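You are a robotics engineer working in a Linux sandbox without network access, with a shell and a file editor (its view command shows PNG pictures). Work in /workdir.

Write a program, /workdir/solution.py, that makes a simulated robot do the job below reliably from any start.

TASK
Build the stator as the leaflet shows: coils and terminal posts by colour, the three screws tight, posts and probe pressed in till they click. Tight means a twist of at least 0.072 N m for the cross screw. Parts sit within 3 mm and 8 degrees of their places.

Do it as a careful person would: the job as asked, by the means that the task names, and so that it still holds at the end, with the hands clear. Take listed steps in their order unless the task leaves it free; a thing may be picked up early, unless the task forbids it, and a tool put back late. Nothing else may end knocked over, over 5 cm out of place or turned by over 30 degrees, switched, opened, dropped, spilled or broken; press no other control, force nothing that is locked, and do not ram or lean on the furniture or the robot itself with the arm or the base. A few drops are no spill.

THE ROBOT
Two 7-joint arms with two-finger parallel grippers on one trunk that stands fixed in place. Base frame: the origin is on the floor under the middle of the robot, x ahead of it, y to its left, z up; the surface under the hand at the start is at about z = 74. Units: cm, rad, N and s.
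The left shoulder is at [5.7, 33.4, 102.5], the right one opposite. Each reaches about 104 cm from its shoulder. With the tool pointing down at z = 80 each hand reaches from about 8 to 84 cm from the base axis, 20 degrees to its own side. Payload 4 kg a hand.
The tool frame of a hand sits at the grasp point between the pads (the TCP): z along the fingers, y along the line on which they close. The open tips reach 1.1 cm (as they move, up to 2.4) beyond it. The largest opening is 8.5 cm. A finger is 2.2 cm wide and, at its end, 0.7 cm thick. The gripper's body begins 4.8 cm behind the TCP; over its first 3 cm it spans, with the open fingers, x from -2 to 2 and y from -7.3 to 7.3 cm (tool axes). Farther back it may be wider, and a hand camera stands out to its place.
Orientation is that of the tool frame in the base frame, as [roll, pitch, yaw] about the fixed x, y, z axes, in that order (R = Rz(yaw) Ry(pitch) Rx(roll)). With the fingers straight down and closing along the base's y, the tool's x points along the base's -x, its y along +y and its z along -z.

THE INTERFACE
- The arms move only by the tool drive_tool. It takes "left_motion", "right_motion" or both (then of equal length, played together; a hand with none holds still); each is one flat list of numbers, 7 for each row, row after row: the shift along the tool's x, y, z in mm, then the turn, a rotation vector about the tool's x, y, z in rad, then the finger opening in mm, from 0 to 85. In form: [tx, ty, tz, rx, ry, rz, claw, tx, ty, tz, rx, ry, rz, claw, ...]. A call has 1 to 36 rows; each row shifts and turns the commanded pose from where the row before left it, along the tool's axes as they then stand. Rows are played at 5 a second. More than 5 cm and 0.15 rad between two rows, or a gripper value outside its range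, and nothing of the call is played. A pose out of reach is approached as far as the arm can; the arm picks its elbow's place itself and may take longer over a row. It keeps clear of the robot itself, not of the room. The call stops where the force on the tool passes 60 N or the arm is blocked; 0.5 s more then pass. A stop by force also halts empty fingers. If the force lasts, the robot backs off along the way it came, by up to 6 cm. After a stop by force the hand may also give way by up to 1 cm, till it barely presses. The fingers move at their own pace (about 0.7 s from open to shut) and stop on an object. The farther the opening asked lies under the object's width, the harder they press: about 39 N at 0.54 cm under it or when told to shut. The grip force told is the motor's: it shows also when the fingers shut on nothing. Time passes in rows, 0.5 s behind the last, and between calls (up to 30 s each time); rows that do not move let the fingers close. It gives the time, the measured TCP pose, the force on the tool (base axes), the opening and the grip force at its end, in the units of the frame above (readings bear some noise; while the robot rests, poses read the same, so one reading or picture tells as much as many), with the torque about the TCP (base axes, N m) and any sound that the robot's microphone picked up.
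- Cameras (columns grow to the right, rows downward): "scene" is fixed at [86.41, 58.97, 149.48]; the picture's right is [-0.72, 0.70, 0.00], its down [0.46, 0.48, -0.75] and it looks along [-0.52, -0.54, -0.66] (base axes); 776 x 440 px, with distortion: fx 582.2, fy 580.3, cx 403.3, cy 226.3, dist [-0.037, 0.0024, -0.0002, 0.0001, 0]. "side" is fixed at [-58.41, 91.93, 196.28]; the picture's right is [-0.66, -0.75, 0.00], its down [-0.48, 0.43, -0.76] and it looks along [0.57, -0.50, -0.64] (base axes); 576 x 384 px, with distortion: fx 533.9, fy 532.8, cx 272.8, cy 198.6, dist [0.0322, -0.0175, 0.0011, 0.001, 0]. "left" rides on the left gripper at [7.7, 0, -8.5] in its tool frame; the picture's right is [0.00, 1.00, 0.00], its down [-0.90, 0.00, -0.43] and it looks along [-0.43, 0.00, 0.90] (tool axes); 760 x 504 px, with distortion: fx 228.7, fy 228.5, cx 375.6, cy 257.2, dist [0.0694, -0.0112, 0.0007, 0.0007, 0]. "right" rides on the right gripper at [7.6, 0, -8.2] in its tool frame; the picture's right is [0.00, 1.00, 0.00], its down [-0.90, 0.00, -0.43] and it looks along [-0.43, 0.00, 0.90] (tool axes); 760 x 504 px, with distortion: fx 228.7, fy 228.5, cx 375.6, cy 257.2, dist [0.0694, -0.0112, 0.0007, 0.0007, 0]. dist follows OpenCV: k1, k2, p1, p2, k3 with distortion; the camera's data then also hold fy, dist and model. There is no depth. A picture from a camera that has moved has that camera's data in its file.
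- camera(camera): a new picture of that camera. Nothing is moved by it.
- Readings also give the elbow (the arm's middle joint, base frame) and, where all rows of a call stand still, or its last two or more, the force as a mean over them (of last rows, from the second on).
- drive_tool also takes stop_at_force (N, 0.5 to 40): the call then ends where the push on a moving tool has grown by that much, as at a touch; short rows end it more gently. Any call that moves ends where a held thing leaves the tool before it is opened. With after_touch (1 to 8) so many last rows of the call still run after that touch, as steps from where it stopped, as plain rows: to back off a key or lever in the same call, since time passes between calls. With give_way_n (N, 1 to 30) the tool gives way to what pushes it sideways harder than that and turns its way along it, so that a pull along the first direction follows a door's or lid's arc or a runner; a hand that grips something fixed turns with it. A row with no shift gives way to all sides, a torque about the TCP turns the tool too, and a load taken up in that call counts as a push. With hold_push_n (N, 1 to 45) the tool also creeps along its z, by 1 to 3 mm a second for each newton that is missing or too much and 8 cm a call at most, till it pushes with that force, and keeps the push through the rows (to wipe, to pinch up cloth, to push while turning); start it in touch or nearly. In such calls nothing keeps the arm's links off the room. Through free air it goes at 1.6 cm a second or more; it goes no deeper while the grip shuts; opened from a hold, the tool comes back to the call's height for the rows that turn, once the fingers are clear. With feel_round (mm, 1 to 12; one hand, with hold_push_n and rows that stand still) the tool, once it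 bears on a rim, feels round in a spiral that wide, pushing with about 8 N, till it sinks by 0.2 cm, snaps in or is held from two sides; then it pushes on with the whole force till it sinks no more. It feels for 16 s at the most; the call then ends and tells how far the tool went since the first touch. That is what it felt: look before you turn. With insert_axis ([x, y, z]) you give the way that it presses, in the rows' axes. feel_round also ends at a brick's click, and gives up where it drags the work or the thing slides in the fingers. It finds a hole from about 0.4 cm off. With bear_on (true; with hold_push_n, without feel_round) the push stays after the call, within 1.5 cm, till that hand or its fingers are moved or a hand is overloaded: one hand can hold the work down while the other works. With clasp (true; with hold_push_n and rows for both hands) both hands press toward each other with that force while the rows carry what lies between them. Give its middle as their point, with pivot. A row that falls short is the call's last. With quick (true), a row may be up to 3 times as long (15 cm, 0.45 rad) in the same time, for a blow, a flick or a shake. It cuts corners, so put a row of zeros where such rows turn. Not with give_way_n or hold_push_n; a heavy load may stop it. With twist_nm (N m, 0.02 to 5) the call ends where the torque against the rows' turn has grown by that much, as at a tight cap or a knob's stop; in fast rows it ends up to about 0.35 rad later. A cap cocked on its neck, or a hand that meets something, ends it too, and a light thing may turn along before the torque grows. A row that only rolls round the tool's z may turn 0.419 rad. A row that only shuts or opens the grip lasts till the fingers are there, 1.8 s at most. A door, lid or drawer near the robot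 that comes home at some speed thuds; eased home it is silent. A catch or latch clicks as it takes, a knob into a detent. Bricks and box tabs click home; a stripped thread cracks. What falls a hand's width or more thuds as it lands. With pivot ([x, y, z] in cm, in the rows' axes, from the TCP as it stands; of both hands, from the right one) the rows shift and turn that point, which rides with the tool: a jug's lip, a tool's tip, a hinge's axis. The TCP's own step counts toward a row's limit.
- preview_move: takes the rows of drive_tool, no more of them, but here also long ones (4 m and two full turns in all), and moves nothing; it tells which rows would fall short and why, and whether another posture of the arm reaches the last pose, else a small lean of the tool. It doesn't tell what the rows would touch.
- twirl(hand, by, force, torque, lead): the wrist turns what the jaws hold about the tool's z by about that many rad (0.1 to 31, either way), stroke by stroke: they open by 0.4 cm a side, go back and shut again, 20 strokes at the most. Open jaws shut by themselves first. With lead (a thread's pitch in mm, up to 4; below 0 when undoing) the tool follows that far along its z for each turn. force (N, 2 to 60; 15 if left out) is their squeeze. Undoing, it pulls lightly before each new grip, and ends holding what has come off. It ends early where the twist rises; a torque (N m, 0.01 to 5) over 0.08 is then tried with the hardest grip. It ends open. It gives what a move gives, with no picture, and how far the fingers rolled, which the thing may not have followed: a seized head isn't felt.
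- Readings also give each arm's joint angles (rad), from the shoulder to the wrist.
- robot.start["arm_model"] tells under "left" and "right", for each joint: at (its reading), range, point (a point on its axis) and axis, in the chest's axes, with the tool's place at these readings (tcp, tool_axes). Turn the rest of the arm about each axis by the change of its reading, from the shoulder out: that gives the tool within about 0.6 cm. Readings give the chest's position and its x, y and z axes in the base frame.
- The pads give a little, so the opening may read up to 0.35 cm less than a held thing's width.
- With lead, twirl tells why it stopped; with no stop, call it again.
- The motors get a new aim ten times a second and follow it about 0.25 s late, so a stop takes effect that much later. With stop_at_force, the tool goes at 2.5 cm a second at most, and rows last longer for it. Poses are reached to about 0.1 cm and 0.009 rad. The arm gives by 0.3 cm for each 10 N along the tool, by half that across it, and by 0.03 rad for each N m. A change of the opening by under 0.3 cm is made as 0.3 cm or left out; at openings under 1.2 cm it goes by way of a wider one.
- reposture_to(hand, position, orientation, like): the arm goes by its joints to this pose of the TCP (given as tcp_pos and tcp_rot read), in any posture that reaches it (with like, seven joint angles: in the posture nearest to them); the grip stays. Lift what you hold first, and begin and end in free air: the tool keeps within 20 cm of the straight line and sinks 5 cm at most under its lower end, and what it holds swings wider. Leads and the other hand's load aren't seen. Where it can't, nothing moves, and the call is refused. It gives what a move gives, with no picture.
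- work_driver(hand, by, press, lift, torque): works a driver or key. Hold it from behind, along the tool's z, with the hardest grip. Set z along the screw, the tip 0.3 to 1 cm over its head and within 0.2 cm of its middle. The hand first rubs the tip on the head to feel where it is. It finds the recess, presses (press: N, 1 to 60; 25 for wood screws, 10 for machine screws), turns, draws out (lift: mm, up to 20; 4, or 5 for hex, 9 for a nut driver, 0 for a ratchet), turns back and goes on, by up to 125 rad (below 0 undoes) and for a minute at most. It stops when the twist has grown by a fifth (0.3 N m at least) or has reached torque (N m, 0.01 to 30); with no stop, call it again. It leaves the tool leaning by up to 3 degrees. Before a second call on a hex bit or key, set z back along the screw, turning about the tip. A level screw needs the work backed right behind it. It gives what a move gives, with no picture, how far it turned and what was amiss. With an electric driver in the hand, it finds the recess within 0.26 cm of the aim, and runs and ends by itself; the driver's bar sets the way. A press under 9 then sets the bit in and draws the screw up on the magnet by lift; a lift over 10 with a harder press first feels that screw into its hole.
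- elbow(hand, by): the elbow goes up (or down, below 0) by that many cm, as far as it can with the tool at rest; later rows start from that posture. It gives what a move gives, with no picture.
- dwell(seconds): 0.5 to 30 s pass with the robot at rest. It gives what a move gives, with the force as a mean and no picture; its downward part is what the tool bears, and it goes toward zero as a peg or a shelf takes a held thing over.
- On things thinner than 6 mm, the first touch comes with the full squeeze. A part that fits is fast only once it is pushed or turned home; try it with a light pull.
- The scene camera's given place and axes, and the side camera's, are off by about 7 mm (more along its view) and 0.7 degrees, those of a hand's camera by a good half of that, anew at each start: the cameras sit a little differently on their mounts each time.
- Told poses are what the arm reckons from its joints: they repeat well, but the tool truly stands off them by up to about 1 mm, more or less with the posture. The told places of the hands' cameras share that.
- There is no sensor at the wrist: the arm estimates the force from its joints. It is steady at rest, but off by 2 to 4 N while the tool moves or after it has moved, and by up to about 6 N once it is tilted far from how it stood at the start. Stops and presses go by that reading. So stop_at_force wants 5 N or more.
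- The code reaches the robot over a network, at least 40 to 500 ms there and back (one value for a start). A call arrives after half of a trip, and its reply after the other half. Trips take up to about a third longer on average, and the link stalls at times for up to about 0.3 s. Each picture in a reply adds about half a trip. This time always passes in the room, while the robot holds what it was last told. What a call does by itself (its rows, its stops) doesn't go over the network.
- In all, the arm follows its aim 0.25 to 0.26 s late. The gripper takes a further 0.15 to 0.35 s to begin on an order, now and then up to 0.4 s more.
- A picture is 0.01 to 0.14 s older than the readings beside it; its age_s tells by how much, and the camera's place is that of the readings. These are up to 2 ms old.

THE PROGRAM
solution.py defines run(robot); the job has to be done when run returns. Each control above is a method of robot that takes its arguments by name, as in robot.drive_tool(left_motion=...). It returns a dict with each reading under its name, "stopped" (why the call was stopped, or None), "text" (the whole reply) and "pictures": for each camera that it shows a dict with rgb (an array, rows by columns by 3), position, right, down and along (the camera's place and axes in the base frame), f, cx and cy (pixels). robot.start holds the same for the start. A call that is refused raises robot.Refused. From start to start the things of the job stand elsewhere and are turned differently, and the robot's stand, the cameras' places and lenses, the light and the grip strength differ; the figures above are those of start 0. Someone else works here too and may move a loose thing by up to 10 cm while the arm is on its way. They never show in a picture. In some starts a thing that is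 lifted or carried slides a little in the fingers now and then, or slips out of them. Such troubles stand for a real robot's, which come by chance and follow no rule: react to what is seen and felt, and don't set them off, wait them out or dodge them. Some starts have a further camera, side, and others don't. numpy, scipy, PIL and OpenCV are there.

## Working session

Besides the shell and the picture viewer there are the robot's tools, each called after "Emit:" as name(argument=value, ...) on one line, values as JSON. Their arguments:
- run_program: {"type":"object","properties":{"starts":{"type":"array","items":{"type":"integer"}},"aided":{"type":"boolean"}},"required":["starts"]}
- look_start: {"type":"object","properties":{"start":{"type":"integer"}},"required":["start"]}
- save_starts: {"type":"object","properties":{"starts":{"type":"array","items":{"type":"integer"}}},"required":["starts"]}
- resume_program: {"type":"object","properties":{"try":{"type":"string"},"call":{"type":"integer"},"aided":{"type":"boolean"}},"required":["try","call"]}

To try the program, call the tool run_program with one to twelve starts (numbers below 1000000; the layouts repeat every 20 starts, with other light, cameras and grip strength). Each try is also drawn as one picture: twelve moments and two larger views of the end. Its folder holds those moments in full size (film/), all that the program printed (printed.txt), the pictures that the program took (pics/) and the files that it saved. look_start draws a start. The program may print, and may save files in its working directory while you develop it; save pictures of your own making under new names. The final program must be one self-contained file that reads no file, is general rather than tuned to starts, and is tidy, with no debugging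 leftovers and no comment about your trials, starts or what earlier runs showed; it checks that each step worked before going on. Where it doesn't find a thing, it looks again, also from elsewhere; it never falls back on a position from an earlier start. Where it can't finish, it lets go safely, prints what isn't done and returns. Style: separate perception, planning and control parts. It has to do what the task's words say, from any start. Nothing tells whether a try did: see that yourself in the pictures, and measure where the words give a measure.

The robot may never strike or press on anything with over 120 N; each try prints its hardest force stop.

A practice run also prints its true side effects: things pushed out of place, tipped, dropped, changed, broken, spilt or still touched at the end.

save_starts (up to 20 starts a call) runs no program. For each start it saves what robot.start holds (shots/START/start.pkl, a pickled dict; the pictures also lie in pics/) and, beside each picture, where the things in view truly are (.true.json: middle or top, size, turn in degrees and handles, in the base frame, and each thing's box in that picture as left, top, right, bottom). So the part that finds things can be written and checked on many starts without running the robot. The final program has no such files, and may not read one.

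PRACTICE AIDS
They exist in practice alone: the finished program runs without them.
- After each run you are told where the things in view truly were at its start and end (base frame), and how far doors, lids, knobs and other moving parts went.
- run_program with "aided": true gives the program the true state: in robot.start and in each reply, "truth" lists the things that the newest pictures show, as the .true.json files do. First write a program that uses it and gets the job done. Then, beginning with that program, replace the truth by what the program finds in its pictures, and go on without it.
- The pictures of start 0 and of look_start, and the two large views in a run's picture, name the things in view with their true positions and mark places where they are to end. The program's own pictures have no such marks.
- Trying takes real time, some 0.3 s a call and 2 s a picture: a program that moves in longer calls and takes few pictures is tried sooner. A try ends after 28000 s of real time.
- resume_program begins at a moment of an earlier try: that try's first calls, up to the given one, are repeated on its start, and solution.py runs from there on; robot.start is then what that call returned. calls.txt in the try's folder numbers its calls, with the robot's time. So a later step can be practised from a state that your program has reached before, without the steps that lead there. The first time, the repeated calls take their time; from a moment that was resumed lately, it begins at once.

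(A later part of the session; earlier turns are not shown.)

```bash
cd /workdir && cat src/30_planning.py src/32_tasks.py
```

```text
# ======================================================================================
# Planning: what the arms can reach, what is in their way, and how to get there
# ======================================================================================

class Kinematics:
    """One arm's model. All methods work on many postures at once."""

    def __init__(self, model, chest):
        self.zero = np.array(model["at"])
        self.low, self.high = np.array(model["range"]).T + np.array([[0.1], [-0.1]])
        self.low[[3, 5]] = 0.22, 0.15
        self.points = apply(chest, model["point"])
        self.axes = unit(np.array(model["axis"]) @ chest[:3, :3].T)
        tool_axes = Rotation.from_matrix(np.array(model["tool_axes"]).T).as_matrix()
        self.tool = chest @ frame(tool_axes, model["tcp"])
        self.shoulder = self.points[1]
        self.column = np.array([[*(self.shoulder - depth * UP), 5.5] for depth in (0, 8, 16, 24)])

    def forward(self, joints):
        """The joints' places and axes, and the tool's pose."""
        angles = np.atleast_2d(joints) - self.zero
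        moved = np.tile(np.eye(4), (len(angles), 1, 1))
        points, axes = [], []
        for angle, point, axis in zip(angles.T, self.points, self.axes):
            points.append(moved[:, :3, :3] @ point + moved[:, :3, 3])
            axes.append(moved[:, :3, :3] @ axis)
            cross = np.cross(np.eye(3), axis)
            link = np.tile(np.eye(4), (len(angles), 1, 1))
            link[:, :3, :3] += (np.sin(angle)[:, None, None] * cross
                                + (1 - np.cos(angle))[:, None, None] * (cross @ cross))
            link[:, :3, 3] = point - link[:, :3, :3] @ point
            moved = moved @ link
        return np.stack(points, 1), np.stack(axes, 1), moved @ self.tool

    def solve(self, poses, seeds, rounds=30):
        """Postures near the seeds that reach the poses, and which of them do."""
        joints = np.clip(np.atleast_2d(seeds), self.low, self.high)
        poses = np.broadcast_to(poses, (len(joints), 4, 4))
        for count in range(rounds + 1):
            points, axes, tools = self.forward(joints)
            twist = Rotation.from_matrix(poses[:, :3, :3] @ tools[:, :3, :3].transpose(0, 2, 1))
            error = np.c_[(poses[:, :3, 3] - tools[:, :3, 3]) / 30, twist.as_rotvec()]
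            if count == rounds:
                return joints, np.linalg.norm(error, axis=1) < 0.002
            columns = np.concatenate([np.cross(axes, tools[:, None, :3, 3] - points) / 30, axes], 2)
            jacobian = columns.transpose(0, 2, 1)
            damping = 1e-4 + 0.05 * (error ** 2).sum(1)
            pseudo = columns @ np.linalg.inv(jacobian @ columns + damping[:, None, None] * np.eye(6))
            ease = -0.3 * self.strain(joints)[1] * (count < rounds - 8)
            change = ease + (pseudo @ (error - (jacobian @ ease[..., None])[..., 0])[..., None])[..., 0]
            change /= np.maximum(1, np.abs(change).max(1, keepdims=True) / 0.5)
            joints = np.clip(joints + change, self.low, self.high)

    def carry(self, places, seeds):
        """Postures that bring the tool to places with the wrist left as in the seeds, and which do."""
        joints, moving = np.array(seeds), [0, 1, 3]
        for _ in range(12):
            points, axes, tools = self.forward(joints)
            error = places - tools[:, :3, 3]
            columns = np.cross(axes, tools[:, None, :3, 3] - points)[:, moving]
            system = columns @ columns.transpose(0, 2, 1) + 30 * np.eye(3)
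            joints[:, moving] += np.clip(np.linalg.solve(system, columns @ error[..., None])[..., 0], -0.3, 0.3)
            joints = np.clip(joints, self.low, self.high)
        return joints, np.linalg.norm(error, axis=1) < 4

    def strain(self, joints):
        """How far the elbow is swung out and joints crowd their limits; also the gradient."""
        over = np.maximum(joints - self.high + 0.35, 0) - np.maximum(self.low + 0.35 - joints, 0)
        swing = joints * [0, 0, 1, 0, 0, 0, 0]
        return (2 * over ** 2 + 0.25 * swing ** 2).sum(-1), 4 * over + 0.5 * swing

    def seeds(self, pose):
        """Elbow-up postures that face the pose, with the wrist turned various ways."""
        wrist = apply(pose, [0, 0, -31]) - self.points[0]
        heading = np.clip(np.arctan2(wrist[1], wrist[0]) * np.sign(self.axes[0, 2]), -2, 2)
        rolls = (0,) if pose[2, 2] < -0.8 else (-1.7, 1.7)
        return np.array([[heading, 0.7, 0, 1.5, roll, 1.1, spin] for roll in rolls for spin in (-2, 0, 2)])

    def links(self, joints):
        """Balls (x, y, z, radius) along the upper arm and forearm."""
        points = self.forward(joints)[0]
        centres = np.stack([points[:, a] + t * (points[:, b] - points[:, a])
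                            for a, b in ((1, 3), (3, 5)) for t in np.linspace(0.2, 1, 5)], 1)
        return np.concatenate([centres, np.full(centres.shape[:2] + (1,), 5.5)], 2)


def hand_balls(gap):
    """Balls (x, y, z, radius) that cover the hand and wrist, in the tool frame."""
    tip, half, skin = fingertip(gap), gap / 2, PAD_THICKNESS / 2
    finger = [(x, half + skin, tip - z, skin)
              for x in np.linspace(-1, 1, 4) * (PAD_HALF_WIDTH - skin) for z in (skin, 1.0, 1.7, 2.4)]
    finger += [(0, half + 0.8, tip - 3.9, 1.3), (0, half + 1.5, tip - 5.4, 1.7),
               (0, 3.3 + gap / 4, -5.5, 2.0), (0, 4.0 + gap / 7, -8.0, 2.0), (0, 1.6, -7.0, 2.3),
               (7.8, 1.2, -9.0, 2.6)]
    wrist = [(0, 0, z, 4.8) for z in (-12, -16, -20, -25, -30)] + [(6, 0, -17, 3.5), (4.5, 0, -10.5, 2.4)]
    return np.r_[finger, np.array(finger) * [1, -1, 1, 1], wrist]


def place_balls(poses, balls):
    poses = np.reshape(poses, (-1, 4, 4))
    centres = balls[:, :3] @ poses[:, :3, :3].transpose(0, 2, 1) + poses[:, None, :3, 3]
    return np.concatenate([centres, np.broadcast_to(balls[:, 3:], centres.shape[:2] + (1,))], 2)


class Surroundings:
    """What an arm has to keep clear of: the bench, convex solids and the other arm's balls."""

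    def __init__(self, bench, solids, balls):
        self.bench, self.solids, self.balls = bench, solids, balls

    def with_balls(self, balls):
        return Surroundings(self.bench, self.solids, np.r_[self.balls, balls])

    def clearance(self, balls):
        """The least room that each set of balls has."""
        centres, radii = balls[..., :3], balls[..., 3]
        room = room_from(self.solids, centres)
        if len(self.balls):
            squares = ((centres ** 2).sum(-1)[..., None] - 2 * centres @ self.balls[:, :3].T
                       + (self.balls[:, :3] ** 2).sum(-1))
            room = np.minimum(room, (np.sqrt(np.maximum(squares, 0)) - self.balls[:, 3]).min(-1))
        above = centres[..., 2] - self.bench + np.where(radii < 0.5, 1.0, 0.0)
        return (np.minimum(room, above) - radii).min(-1)


class Planner:
    """Finds postures and routes for one arm, as it stands, in given surroundings."""

    def __init__(self, kinematics, joints, surroundings):
        self.kinematics, self.joints, self.surroundings = kinematics, joints, surroundings

    def hand_room(self, poses, gap):
        return self.surroundings.clearance(place_balls(poses, hand_balls(gap)))

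    def arm_is_clear(self, joints):
        return (self.surroundings.clearance(self.kinematics.links(joints)) > 2) & (np.abs(joints[:, 2]) < 1.6)

    def postures(self, poses):
        """The easiest posture for each pose and its cost, which is infinite out of reach."""
        arm = self.kinematics
        best, costs = np.tile(self.joints, (len(poses), 1)), np.full(len(poses), np.inf)
        near = [k for k, pose in enumerate(poses)
                if np.linalg.norm(apply(pose, [0, 0, -31]) - arm.shoulder) < 73.6]
        if not near:
            return best, costs
        seeds = [np.r_[arm.seeds(poses[k]), [self.joints]] for k in near]
        owners = np.repeat(near, [len(group) for group in seeds])
        joints, reached = arm.solve(np.array(poses)[owners], np.concatenate(seeds))
        reached &= self.arm_is_clear(joints)
        cost = arm.strain(joints)[0] + 0.04 * np.abs(joints - self.joints).sum(1)
        for owner, posture, value in zip(owners[reached], joints[reached], cost[reached]):
            if value < costs[owner]:
                best[owner], costs[owner] = posture, value
        return best, costs

    def stroke_costs(self, strokes):
        """Postures and costs for strokes: lists of poses, passed in line from the first on."""
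        if not len(strokes):
            return np.zeros((0, 7)), np.zeros(0)
        strokes = np.array(strokes)
        postures, costs = self.postures(strokes[:, 0])
        alive = np.flatnonzero(np.isfinite(costs))
        joints = postures[alive]
        for poses in strokes[alive, 1:].transpose(1, 0, 2, 3) if len(alive) else ():
            joints, reached = self.kinematics.solve(poses, joints, 14)
            costs[alive] += np.where(reached & self.arm_is_clear(joints), self.kinematics.strain(joints)[0], np.inf)
        return postures, costs

    def descents(self, tools, gaps, height):
        """Postures at a height above tool poses, and what it costs to go down from there."""
        room = np.array([self.hand_room(tool, gap)[0] for tool, gap in zip(tools, gaps)])
        postures, costs = np.tile(self.joints, (len(tools), 1)), np.full(len(tools), np.inf)
        free = np.flatnonzero(room > 0.03)
        postures[free], costs[free] = self.stroke_costs([[raised(tools[k], height), tools[k]] for k in free])
        return postures, costs + 0.8 * ramp(room, 1.2, 0)

    def way_is_clear(self, joints, tools, balls, margin):
        """Whether a way keeps its margin, or at least as much room as there is at its ends."""
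        room = self.surroundings.clearance(np.concatenate(
            [place_balls(tools, balls), self.kinematics.links(joints)], 1))
        gone = [np.linalg.norm(tools[:, :3, 3] - end[:3, 3], axis=1) for end in tools[[0, -1]]]
        wanted = np.minimum(room[0] + 0.2 * gone[0], room[-1] + 0.2 * gone[1]) - 0.2
        return bool((room >= np.minimum(margin, wanted)).all())

    def hop_is_clear(self, first, last, balls, margin):
        """Whether the arm may go by its joints from one posture to another."""
        count = int(8 + 12 * np.abs(last - first).max())
        joints = np.linspace(first, last, count)
        tools = self.kinematics.forward(joints)[2]
        path = tools[:, :3, 3]
        return (np.linalg.norm(path - np.linspace(path[0], path[-1], count), axis=1).max() < 16
                and path[:, 2].min() > path[[0, -1], 2].min() - 3.5
                and self.way_is_clear(joints, tools, balls, margin))

    def line_is_clear(self, first, last, balls, margin):
        """Whether the tool may go straight from one pose to another."""
        length, angle = apart(first, last)
        tools, joints = [first] + between(first, last, int(max(length / 2.5, angle / 0.15)) + 1), [self.joints]
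        for tool in tools[1:]:
            posture, reached = self.kinematics.solve(tool, joints[-1], 8)
            if not reached[0]:
                return False
            joints.append(posture[0])
        return self.way_is_clear(np.array(joints), np.array(tools), balls, margin)

    def waypoints(self, goal, balls, margin):
        """Free postures between the present one and the goal, higher up or to the side."""
        arm = self.kinematics
        ends = arm.forward([self.joints, goal])[2][:, :3, 3]
        outward = np.array([0, np.sign(arm.shoulder[1]), 0])
        places, seeds = [], []
        for t in np.linspace(0, 1, 7):
            place = ends[0] + t * (ends[1] - ends[0])
            back = unit((arm.shoulder - place) * [1, 1, 0])
            for lift, draw, side in ((6, 0, 0), (13, 0, 0), (8, 8, 0), (10, 0, 16), (22, 0, 0), (22, 14, 0),
                                     (22, -12, 0)):
                places.append(place + lift * UP + draw * back + side * outward)
                seeds.append(self.joints + t * (goal - self.joints))
        stops, reached = arm.carry(np.array(places), seeds)
        stops = stops[reached & (stops[:, 5] > 0.65)]
        return stops[self.surroundings.clearance(place_balls(arm.forward(stops)[2], balls)) > margin]

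    def route(self, goal, balls, barred, margin):
        """Postures that lead to the goal posture by clear hops, or None."""
        nodes = np.r_[[self.joints, goal], self.waypoints(goal, balls, margin)]
        queue, done = [(0.0, (0,))], set()
        while queue:
            cost, path = heapq.heappop(queue)
            node = path[-1]
            if node in done:
                continue
            if len(path) > 1:
                hop = nodes[path[-2]], nodes[node]
                if any(np.allclose(hop, bar, atol=0.1) for bar in barred):
                    continue
                if not self.hop_is_clear(*hop, balls, margin):
                    continue
            if node == 1:
                return nodes[list(path[1:])]
            done.add(node)
            for other in set(range(1, len(nodes))) - done:
                heapq.heappush(queue, (cost + hop_time(nodes[node], nodes[other]), path + (other,)))
        return None


def hop_time(first, last):
    return 1.1 + 2.8 * np.abs(last - first).max()


HOVER, BACK_OFF = 8.0, 5.0
# How far a hand may lean, and by how much that is turned aside from the way to its shoulder.
LEANS = rad([(0, 0), (7, 0), (13, 0), (20, 0), (27, 0), (10, 75), (10, -75), (20, 75), (20, -75)])


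@dataclass
class Grasp:
    """The tool's pose in a part's frame once shut on it, the part's width there, and the opening before.

    A low grasp has its fingertips so near the bench that they first feel for it.
    """
    tool: np.ndarray
    width: float
    opening: float
    cost: float = 0.0
    low: bool = False


def radial_grasps(angle, inner, outer, tips, leans=(0,)):
    """Grasps from above across a curved part, between two radii."""
    width = outer - inner
    return [Grasp(turn(z=angle) @ upright(inner + width / 2, 0, tips, yaw) @ turn(y=lean) @ frame(DOWN)
                  @ shift(z=-fingertip(width)), width, width + 1.1, 8 * abs(lean))
            for yaw in (-np.pi / 2, np.pi / 2) for lean in leans]


COIL_GRASPS = radial_grasps(0, COIL_OUTER - COIL_WIDTH, COIL_OUTER, COIL_GRIP, rad([0, -9, 9]))
RING_GRASPS = [grasp for angle in rad([0, 68, 112, 180, 235, 305])
               for grasp in radial_grasps(angle, np.sqrt(RING_INNER ** 2 - PAD_HALF_WIDTH ** 2), RING_OUTER, 0.15)]


def low_grasps(thing, place, yaw, held, width, opening, shoulder, leans):
    """Grasps of a lying peg with the fingertips down at the bench; the hand leans for more reach or room.

    Place and yaw are the pads' on the bench, from the peg's tip. The pads must reach past the held heights on it.
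    """
    ground = thing.pose @ inverse(thing.kind.rest)
    centre = apply(ground, [place[0] - thing.kind.peg.length / 2, place[1], 0])
    held = apply(thing.pose, np.outer(held, UP))
    corners = [(x * PAD_HALF_WIDTH, y * (opening / 2 + PAD_THICKNESS), fingertip(width))
               for x in (-1, 1) for y in (-1, 1)]
    grasps = []
    for flip, (lean, aside) in itertools.product((0, np.pi), leans):
        tool = upright(*centre, yaw_of(ground) + yaw + flip) @ frame(DOWN) @ shift(z=-fingertip(width))
        tool = leaned(tool, centre + thing.kind.peg.radius * UP, apply(about(centre, turn(z=aside)), shoulder), lean)
        tool = raised(tool, centre[2] + 0.08 - apply(tool, corners)[:, 2].min())
        depth = fingertip(width) - apply(inverse(tool), held)[:, 2].max()
        if depth > 0.15:
            grasps.append(Grasp(inverse(thing.pose) @ tool, width, opening, 4 * lean + ramp(depth, 0.4, 0), True))
    return grasps


def cross_grasps(thing, station, play, shoulder, leans):
    """Grasps across a lying peg, with the pads' middle at a height on it."""
    peg = thing.kind.peg
    low, high, radius, _ = max((section for section in peg.sections
                                if section[0] < station + 0.8 and section[1] > station - 0.8), key=lambda s: s[2])
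    if peg.width(station - PAD_HALF_WIDTH - 0.1, station + PAD_HALF_WIDTH + 0.1) > 2 * radius + 0.2:
        return []
    held = np.clip(station + 0.7 * (peg is SCREW), low, high)
    return low_grasps(thing, (station, 0), 0, [held], 2 * radius, 2 * radius + play, shoulder, leans)


def waist_grasps(thing, shoulder):
    """Grasps of a lying peg that leave its head free for the other hand."""
    peg = thing.kind.peg
    return cross_grasps(thing, peg.waist, 1.1, shoulder, LEANS[:1] if peg is SCREW else LEANS[:2])


def head_grasp(peg, lean):
    """The grasp from beyond a peg's head. A leaning hand holds it nearer the pads' lower corner."""
    width = peg.width(peg.neck, peg.length)
    tool = shift(z=peg.neck) @ turn(y=lean) @ frame(DOWN) @ shift(np.clip(2 * lean, -0.5, 0.5), 0, -fingertip(width))
    return Grasp(tool, width, width + 1.3, 8 * abs(lean))


def spun(grasp, count=12):
    """A grasp of a peg, from all sides."""
    return [replace(grasp, tool=turn(z=yaw) @ grasp.tool) for yaw in np.arange(count) * 2 * np.pi / count]


def any_grasps(thing, shoulder):
    """All the ways to take a thing up as it lies or stands."""
    peg = thing.kind.peg
    if not peg:
        return RING_GRASPS if thing.kind is RING else COIL_GRASPS
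    if thing.stands:
        return [grasp for lean in rad([0, -10, 10, -20, 20]) for grasp in spun(head_grasp(peg, lean))]
    if peg is DRIVER:
        return cross_grasps(thing, peg.waist, 1.1, shoulder, LEANS)
    grasps = [grasp for station in np.arange(-0.3, peg.length + 0.5, 0.45)
              for grasp in cross_grasps(thing, station, 0.8, shoulder, LEANS)]
    for side in (0, -0.4, 0.4, -0.75, 0.75):
        grasps += [replace(grasp, cost=grasp.cost + 0.5 + abs(side)) for grasp in low_grasps(
            thing, (peg.length / 2, side), np.pi / 2, [0, peg.length], peg.length, peg.length + 0.8, shoulder, LEANS)]
    return grasps


def resting(kind, by_head):
    """How a thing is best left on the bench, with its middle over the origin and the bench at height zero.

    A peg that is held by its head is left aslant on its tip, to lie down.
    """
    pose = shift(z=0.1) @ turn(y=0.3) if by_head else kind.rest
    return shift(*apply(pose, kind.middle) * [-1, -1, 0]) @ pose


@dataclass
class Transfer:
    """A way for an arm to take a thing up, with the posture above it; then perhaps a goal and its posture."""
    cost: float
    arm: object
    thing: Thing
    grasp: Grasp
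    first: np.ndarray
    goal: int = None
    last: np.ndarray = None


def plan_picks(arm, planner, thing, grasps):
    """The ways for an arm to take a thing up, best first."""
    postures, costs = planner.descents([thing.pose @ grasp.tool for grasp in grasps],
                                       [grasp.opening for grasp in grasps], HOVER)
    return sorted((Transfer(cost + grasp.cost, arm, thing, grasp, posture)
                   for grasp, posture, cost in zip(grasps, postures, costs) if np.isfinite(cost)),
                  key=lambda pick: pick.cost)


def plan_placing(picks, planner, goals):
    """The best of the picks that can be brought to one of some goals, or None."""
    pairs = list(itertools.product(picks, range(len(goals))))
    postures, costs = planner.descents([goals[k] @ pick.grasp.tool for pick, k in pairs],
                                       [pick.grasp.width + 0.5 for pick, _ in pairs], HOVER)
    return cheapest(replace(pick, cost=pick.cost + cost + 0.04 * np.abs(posture - pick.first).sum(), goal=k,
                            last=posture) for (pick, k), posture, cost in zip(pairs, postures, costs))


def cheapest(plans):
    return min((plan for plan in plans if plan and np.isfinite(plan.cost)), key=lambda plan: plan.cost, default=None)


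@dataclass
class Stance:
    """A pose of the tool, and the posture in which the arm comes to it or above it."""
    cost: float
    arm: object
    tool: np.ndarray
    posture: np.ndarray


def plan_stance(arm, planner, tools, gap, height, costs=0.0):
    """The best of some poses for the tool to come down to from a height."""
    postures, more = planner.descents(tools, [gap] * len(tools), height)
    best = np.argmin(more + costs)
    return Stance((more + costs)[best], arm, tools[best], postures[best])


def plan_poke(arm, planner, point, tip, gap, height):
    """The best way to bring a tip, given in the tool frame, down on a point, leaning as little as can be."""
    for lean in rad(np.arange(0, 17, 2)):
        tools = [leaned(upright(*point, yaw) @ frame(DOWN) @ shift(*-tip), point, planner.kinematics.shoulder, lean)
                 for yaw in np.arange(12) * np.pi / 6]
        stance = plan_stance(arm, planner, tools, gap, height, 30 * lean)
        if np.isfinite(stance.cost):
            break
    return stance


def viewpoints(arm, planner, target, depth):
    """For each of twelve yaws, the best stance to look down on a point from."""
    leans = np.array([0, 0.25, 0.5])
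    poses = [leaned(upright(*target, yaw) @ frame(DOWN) @ shift(-4, 0, -depth), target, planner.kinematics.shoulder,
                    lean) for yaw in np.arange(12) * np.pi / 6 for lean in leans]
    postures, costs = planner.postures(poses)
    costs = np.where(planner.hand_room(poses, 4.0) > 2.5, costs, np.inf).reshape(12, -1) + 2 * leans
    return [Stance(costs.flat[k], arm, poses[k], postures[k]) for k in np.arange(12) * len(leans) + costs.argmin(1)]


def views_all_round(stances, roll):
    """Up to three of twelve viewpoints whose yaws differ widely, in the order of least turning from a roll."""
    triples = [[stance for stance in (stances[(first + k * apart_by) % 12] for k in range(3))
                if np.isfinite(stance.cost)] for first in range(12) for apart_by in (3, 4)]

    def cost(triple):
        rolls = [stance.posture[6] for stance in triple]
        return sum(stance.cost - 3 for stance in triple) + 0.05 * (max(rolls, default=0) - min(rolls, default=0))

    return sorted(min(triples, key=cost), key=lambda stance: -stance.posture[6] * np.sign(roll))


@dataclass
class Meeting:
    """Where a peg stands upright between a level hand at its waist and a hand at its head."""
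    pose: np.ndarray
    waist: Grasp
    level: Stance
    head: Grasp
    above: Stance


def plan_meeting(giver, level, taker, above, kind, waist, head, spots):
    """Plans a handover over one of some (x, y, z, cost), given both arms with their planners and grasps."""
    facing = turn(z=-np.arctan2(waist.tool[1, 2], waist.tool[0, 2]))
    height = (facing @ waist.tool)[2, 3]
    poses = np.array([upright(x, y, z - height, heading) for x, y, z, _ in spots
                      for heading in np.arange(16) * np.pi / 8])
    tools, extra = poses @ facing @ waist.tool, np.repeat(np.array(spots)[:, 3], 16)
    inward = -tools[:, 1, 2] * np.sign(level.kinematics.shoulder[1])
    roomy = np.flatnonzero((inward > 0.6) & (level.hand_room(tools, waist.opening) > 2.5)
                           & (level.surroundings.clearance(place_balls(poses, kind.balls)) > 2.5))
    postures, costs = level.stroke_costs([[tools[k], tools[k] @ shift(z=-BACK_OFF)] for k in roomy])
    costs += extra[roomy] + 0.6 * ramp(postures[:, 5], 0.9, 0.3)
    for index in np.argsort(costs)[:np.isfinite(costs).sum()][:24]:
        pose, stance = poses[roomy[index]], Stance(costs[index], giver, tools[roomy[index]], postures[index])
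        balls = np.r_[level.kinematics.links(stance.posture)[0] + [0, 0, 0, 4],
                      place_balls(stance.tool, hand_balls(waist.width))[0]]
        beside = Planner(above.kinematics, above.joints, above.surroundings.with_balls(balls))
        heads = [pose @ turn(z=side * np.pi / 2) @ head.tool for side in (-1, 1)]
        other = plan_stance(taker, beside, heads, head.opening, HOVER)
        if np.isfinite(other.cost):
            return Meeting(pose @ facing, waist, stance, head, other)
    return None
```

```bash
cd /workdir && cat src/40_control.py src/42_lookout.py
```

```text
# ======================================================================================
# Control: the arms' moves
# ======================================================================================

class Rig:
    """The robot's two arms, kept up to date with every reply."""

    def __init__(self, robot):
        self.robot, self.clicks = robot, 0
        chest = frame(np.array(robot.start["chest axes"]).T, robot.start["chest position"])
        self.left, self.right = (Arm(self, name, Kinematics(robot.start["arm_model"][name], chest))
                                 for name in ("left", "right"))
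        self.arms = (self.left, self.right)
        for arm in self.arms:
            arm.note(robot.start)
            arm.claw = min(arm.gap, WIDEST)

    def call(self, control, **arguments):
        """Uses a control, counts the clicks that are heard, and notices a load that is gone."""
        try:
            reply = getattr(self.robot, control)(**arguments)
        except self.robot.Refused as refusal:
            raise Refusal(str(refusal)) from refusal
        self.clicks += bool(re.search(r"heard:.*(snap|click)", reply["text"]))
        for arm in self.arms:
            arm.note(reply)
        for arm in self.arms:
            slipped = f"({arm.name} hand): the held thing left" in (reply["stopped"] or "")
            if arm.load and (slipped or arm.gap < arm.claw + 0.2):
                thing, arm.load = arm.held, None
                raise Lost(thing)
        return reply


class Arm:
    def __init__(self, rig, name, kinematics):
        self.rig, self.name, self.kinematics, self.mount = rig, name, kinematics, Mount()
        self.pose = self.joints = self.force = self.gap = self.claw = None
        self.load = None

    @property
    def other(self):
        return self.rig.right if self is self.rig.left else self.rig.left

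    def note(self, reply):
        def reading(key):
            return np.array(reply[f"{self.name}_{key}"], float)

        if f"{self.name}_tcp_pos" in reply:
            self.pose = frame(Rotation.from_euler("xyz", reading("tcp_rot")).as_matrix(), reading("tcp_pos"))
            self.joints, self.force = reading("joint angles"), reading("ft_force")
            self.gap = float(reading("finger_gap"))

    @property
    def held(self):
        """The load, whose own pose is kept in the tool frame, in the base frame."""
        return Thing(self.load.kind, self.pose @ self.load.pose)

    @property
    def holds_head(self):
        return self.load.kind.peg is not None and self.load.pose[2, 2] < -0.8

    def tool_for(self, pose):
        """The tool's pose that brings the load to a pose."""
        return pose @ inverse(self.load.pose)

    def cover(self):
        """Balls that cover the hand and its load, in the tool frame."""
        loads = [place_balls(self.load.pose, self.load.kind.balls)[0]] if self.load else []
        return np.concatenate([hand_balls(self.gap)] + loads)

    def balls(self):
        return np.r_[self.kinematics.column, self.kinematics.links(self.joints)[0],
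                     place_balls(self.pose, self.cover())[0]]

    def look(self):
        picture = self.rig.call("camera", camera=self.name)["pictures"][self.name]
        view = View(picture, self.pose, self.gap, self.mount)
        return view.behind(placed(self.other.pose, hand_solids(self.other.gap)))

    def drive(self, poses, claw=None, **options):
        """Passes through poses, a row for each. Gives the last reply."""
        if claw is not None:
            self.claw = float(np.clip(claw, 0, WIDEST))
        rows = [[*(10 * (inverse(a) @ b)[:3, 3]), *rotation_between(a, b), 10 * self.claw]
                for a, b in zip([self.pose] + poses, poses)]
        for first in range(0, len(rows), 36):
            motion = [float(value) for row in rows[first:first + 36] for value in row]
            reply = self.rig.call("drive_tool", **{self.name + "_motion": motion}, **options)
            if reply["stopped"]:
                break
        return reply

    def glide(self, goal, pace=3.0, claw=None, **options):
        """Goes in a straight line, by at most pace in a row."""
        length, angle = apart(self.pose, goal)
        return self.drive(between(self.pose, goal, int(max(length / pace, angle / 0.12)) + 1), claw, **options)

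    def settle(self, goal, tolerance=0.06):
        """Takes out what is left between the tool's pose and a goal in free air."""
        for _ in range(2):
            length, angle = apart(self.pose, goal)
            if length < tolerance and angle < 0.012:
                break
            self.glide(goal, 1.0)

    def rise(self, height):
        self.glide(raised(self.pose, height), 2.0)

    def touch(self, tool, first, last):
        """Feels its way down between two heights over a tool pose, and gives the height where that ends."""
        if not self.glide(raised(tool, first), 1.0, stop_at_force=9)["stopped"]:
            self.settle(raised(tool, first))
            self.glide(raised(tool, last), 0.15, stop_at_force=6)
        return self.pose[2, 3] - tool[2, 3]

    def push(self, force, rows, **options):
        """Bears straight down with a force."""
        return self.drive([self.pose] * rows, hold_push_n=force, insert_axis=(-self.pose[2, :3]).tolist(), **options)

    def grip(self, claw):
        """Moves the fingers alone and gives the opening that they come to."""
        self.drive([self.pose] * 2, claw)
        return self.gap

    def close_on(self, width):
        """Grips hard, and tells whether what the fingers found is as wide as expected."""
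        return abs(self.grip(width - 0.8) - width) < 0.13 + 0.08 * width

    def hop(self, joints, goal):
        """Goes by the joints to a planned posture, whose tool pose is the goal."""
        with warnings.catch_warnings():
            warnings.simplefilter("ignore")
            angles = Rotation.from_matrix(goal[:3, :3]).as_euler("xyz")
        return self.rig.call("reposture_to", hand=self.name, position=goal[:3, 3].tolist(),
                             orientation=angles.tolist(), like=joints.tolist())


class Mover:
    """Takes the arms about the bench without touching anything."""

    def __init__(self, rig, scene):
        self.rig, self.scene = rig, scene

    def planner(self, arm, without=None, alone=True):
        """Alone, it plans as if the other arm had made way."""
        balls = arm.other.kinematics.column if alone else arm.other.balls()
        solids = self.scene.solids(without) + self.scene.unseen()
        return Planner(arm.kinematics, arm.joints, Surroundings(self.scene.bench, solids, balls))

    @staticmethod
    def berth(arm):
        return shift(34, 47 * np.sign(arm.kinematics.shoulder[1]), 105) @ frame(DOWN)

    def is_parked(self, arm):
        return np.linalg.norm((arm.pose - self.berth(arm))[:3, 3]) < 6

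    def handiest(self, plans):
        """The best of some plans, or None; it takes time to change arms."""
        return cheapest(replace(plan, cost=plan.cost + 0.3 * (not self.is_parked(plan.arm.other)))
                        for plan in plans if plan)

    def park(self, arm):
        pose = self.berth(arm)
        if not self.is_parked(arm):
            poses = [pose @ turn(z=yaw) for yaw in np.arange(8) * np.pi / 4]
            postures, costs = self.planner(arm).postures(poses)
            self.travel(arm, poses[np.argmin(costs)], postures[np.argmin(costs)])

    def send(self, arm, pose, posture=None):
        """Travels once the other arm has made way."""
        self.park(arm.other)
        self.travel(arm, pose, posture)

    def go_over(self, stance, height):
        if stance is None or not np.isfinite(stance.cost):
            raise Setback("a place is out of reach")
        self.send(stance.arm, raised(stance.tool, height), stance.posture)

    def travel(self, arm, pose, posture=None):
        """Goes to a pose, straight where that is near and clear, else by the joints."""
        barred = []
        for _ in range(8):
            planner = self.planner(arm, alone=False)
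            if posture is None:
                postures, costs = planner.postures([pose])
                if not np.isfinite(costs[0]):
                    break
                posture = postures[0]
            near = apart(arm.pose, pose)[0] < 12 and np.abs(posture - arm.joints).max() < 0.5
            for margin in (2.5, 1.0, 0.0):
                route = planner.route(posture, arm.cover(), barred, margin)
                if (near or route is None) and planner.line_is_clear(arm.pose, pose, arm.cover(), 0.6 * margin):
                    return self.unhindered(arm.glide(pose))
                if route is not None:
                    break
            else:
                break
            try:
                for joints, goal in zip(route, [*arm.kinematics.forward(route)[2][:-1], pose]):
                    hop = arm.joints, joints
                    self.unhindered(arm.hop(joints, goal))
                return None
            except Refusal:
                barred.append(hop)
        raise Setback(f"the {arm.name} arm finds no way")

    @staticmethod
    def unhindered(reply):
        if reply["stopped"]:
            raise Setback("a move was stopped: " + reply["stopped"])


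SURVEY = ((38, 12), (62, 12), (62, 42), (36, 45))


class Lookout:
    """Takes the hands' cameras to where things can be seen."""

    def __init__(self, mover):
        self.mover, self.rig, self.scene = mover, mover.rig, mover.scene
        self.hint, self.visits = None, Counter()

    def survey(self):
        """Looks over the bench with both hands' cameras and calibrates them."""
        views = []
        for arm in self.rig.arms:
            arm.glide(raised(arm.pose, max(105 - arm.pose[2, 3], 0)), claw=2.0)
        for arm, side in zip(self.rig.arms, (1, -1)):
            for x, y in SURVEY:
                self.mover.send(arm, shift(x, side * y, 105) @ frame(DOWN))
                views.append(arm.look())
            calibrate_colours(views[-4:])
            calibrate_by_pads(views[-4::2])
        self.scene.things.clear()
        self.scene.find_leaflet(views)
        self.scene.take_in(views, BIG_TO_SMALL)
        housing = self.find(HOUSING)[0]
        for arm in self.rig.arms[::-1]:
            stances = viewpoints(arm, self.mover.planner(arm), housing.middle + 4 * UP, 12)
            views = [self.view_from(stance) for stance in views_all_round(stances, arm.joints[6])]
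            housing.pose = calibrate_by_housing(views, housing.pose)
            note("calibrated", arm.name, arm.mount.error, housing.pose[:3, 3], np.degrees(yaw_of(housing.pose)), len(views))
        self.scene.bench = housing.pose[2, 3]

    def view_from(self, stance):
        self.mover.go_over(stance, 0)
        return stance.arm.look()

    def look_at(self, target, depth, side=None):
        """A view down on a point, from one of three sides or from the handiest."""
        stances = [stance for arm in self.rig.arms
                   for k, stance in enumerate(viewpoints(arm, self.mover.planner(arm), target, depth))
                   if side in (None, k // 4)]
        return self.view_from(self.mover.handiest(stances))

    def search(self, kind, looks, enough):
        """Looks about the bench, beginning near the hint, until there is enough of a kind."""
        spots = grid(np.arange(26, 90, 14), np.arange(-70, 71, 14), self.scene.bench)
        spots = spots[self.scene.on_bench(spots, 6) > 0.3]
        hint = spots.mean(0) if self.hint is None else self.hint
        for _ in range(looks):
            if enough():
                return
            spot = min(spots, key=lambda spot: distance(spot, hint) + 45 * self.visits[tuple(spot)])
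            self.visits[tuple(spot)] += 1
            try:
                view = self.look_at(spot, 18, sum(self.visits.values()) % 3)
            except Setback:
                continue
            self.scene.take_in([view], [other for other in BIG_TO_SMALL if other is kind or self.scene.misses(other)])
            note("searched", kind.name, spot, [(t.middle, round(t.score, 2)) for t in self.scene.loose(kind)])

    def find(self, kind):
        """The things of a kind that lie about; at least one."""
        self.search(kind, 80, lambda: self.scene.loose(kind))
        if not self.scene.loose(kind):
            raise Missing(f"no {kind.name} is to be seen")
        return self.scene.loose(kind)

    def follow(self, thing):
        """Looks for a thing that has got away."""
        self.hint, self.visits = thing.middle, Counter()
        others = self.scene.loose(thing.kind)[:self.scene.wanted(thing.kind) - 1]
        self.scene.things = [other for other in self.scene.things if other.kind is not thing.kind] + others
        self.search(thing.kind, 8, lambda: not self.scene.misses(thing.kind))

    def confirm(self, view, thing):
        """Finds a thing again in a close view, or else notes where it was expected."""
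        found = self.scene.check(view, thing)
        if not found:
            self.hint = thing.middle
        return found

    def review_housing(self):
        """Looks at the housing from above, once more if it has been moved."""
        for depth in (16, 12):
            if not self.scene.check_housing(self.look_at(self.scene.housing.middle + 4 * UP, depth)):
                break

    def check_load(self, arm):
        """Sees how the load sits in the fingers, and gives the view past it."""
        view, kind = arm.look(), arm.load.kind
        play = [0.05, 0.02, 0.04, 0.01, 0.01, 0.01] if kind.peg else [0.12, 0.05, 0.05, 0.01, 0.02, 0.01]
        found = in_fingers([view], kind, view.tool, arm.load.pose, play)
        note("in hand", kind.name, round(found.share, 2), apply(found.pose, kind.middle) - arm.load.middle, rotation_between(arm.load.pose, found.pose) * 57.3)
        if not kind.peg and found.share < 0.35:
            raise Setback(f"the {kind.name} sits badly in the fingers")
        arm.load.pose = found.pose
        note_truth(self.rig, arm.held)
        return view.behind(arm.held.solids)

    def check_housing(self, view):
        old = self.scene.housing.pose
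        if self.scene.check_housing(view):
            raise Setback("the housing has been moved")
        note("housing", (self.scene.housing.pose - old)[:3, 3], self.scene.ring and self.scene.ring.pose[:2, 3])

    def check_seat(self, arm, kind, seat):
        """Looks at a part just let go at its seat. Gives None if it lies there, else the pose that it has."""
        for side in (None, 0, 1, 2):
            try:
                view = arm.look() if side is None else self.look_at(self.scene.housing.middle + 5 * UP, 10, side)
            except Setback:
                continue
            self.scene.check_housing(view.behind(placed(self.scene.housing.pose @ seat, kind.solids)))
            pose = self.scene.housing.pose @ seat
            found = in_seat(view, kind, pose)
            off = inverse(pose) @ found.pose
            note("seated", round(found.share, 2), apply(off, kind.middle) - kind.middle, rotation_between(pose, found.pose) * 57.3)
            note_truth(self.rig, Thing(kind, pose))
            if found.share > 0.5:
                lies = apply(off, kind.middle)[2] - kind.middle[2] < 0.4 and angle_between(off[:3, 2], UP) < 0.05
                return None if lies else found.pose
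        raise Lost(Thing(kind, self.scene.housing.pose @ seat))
```

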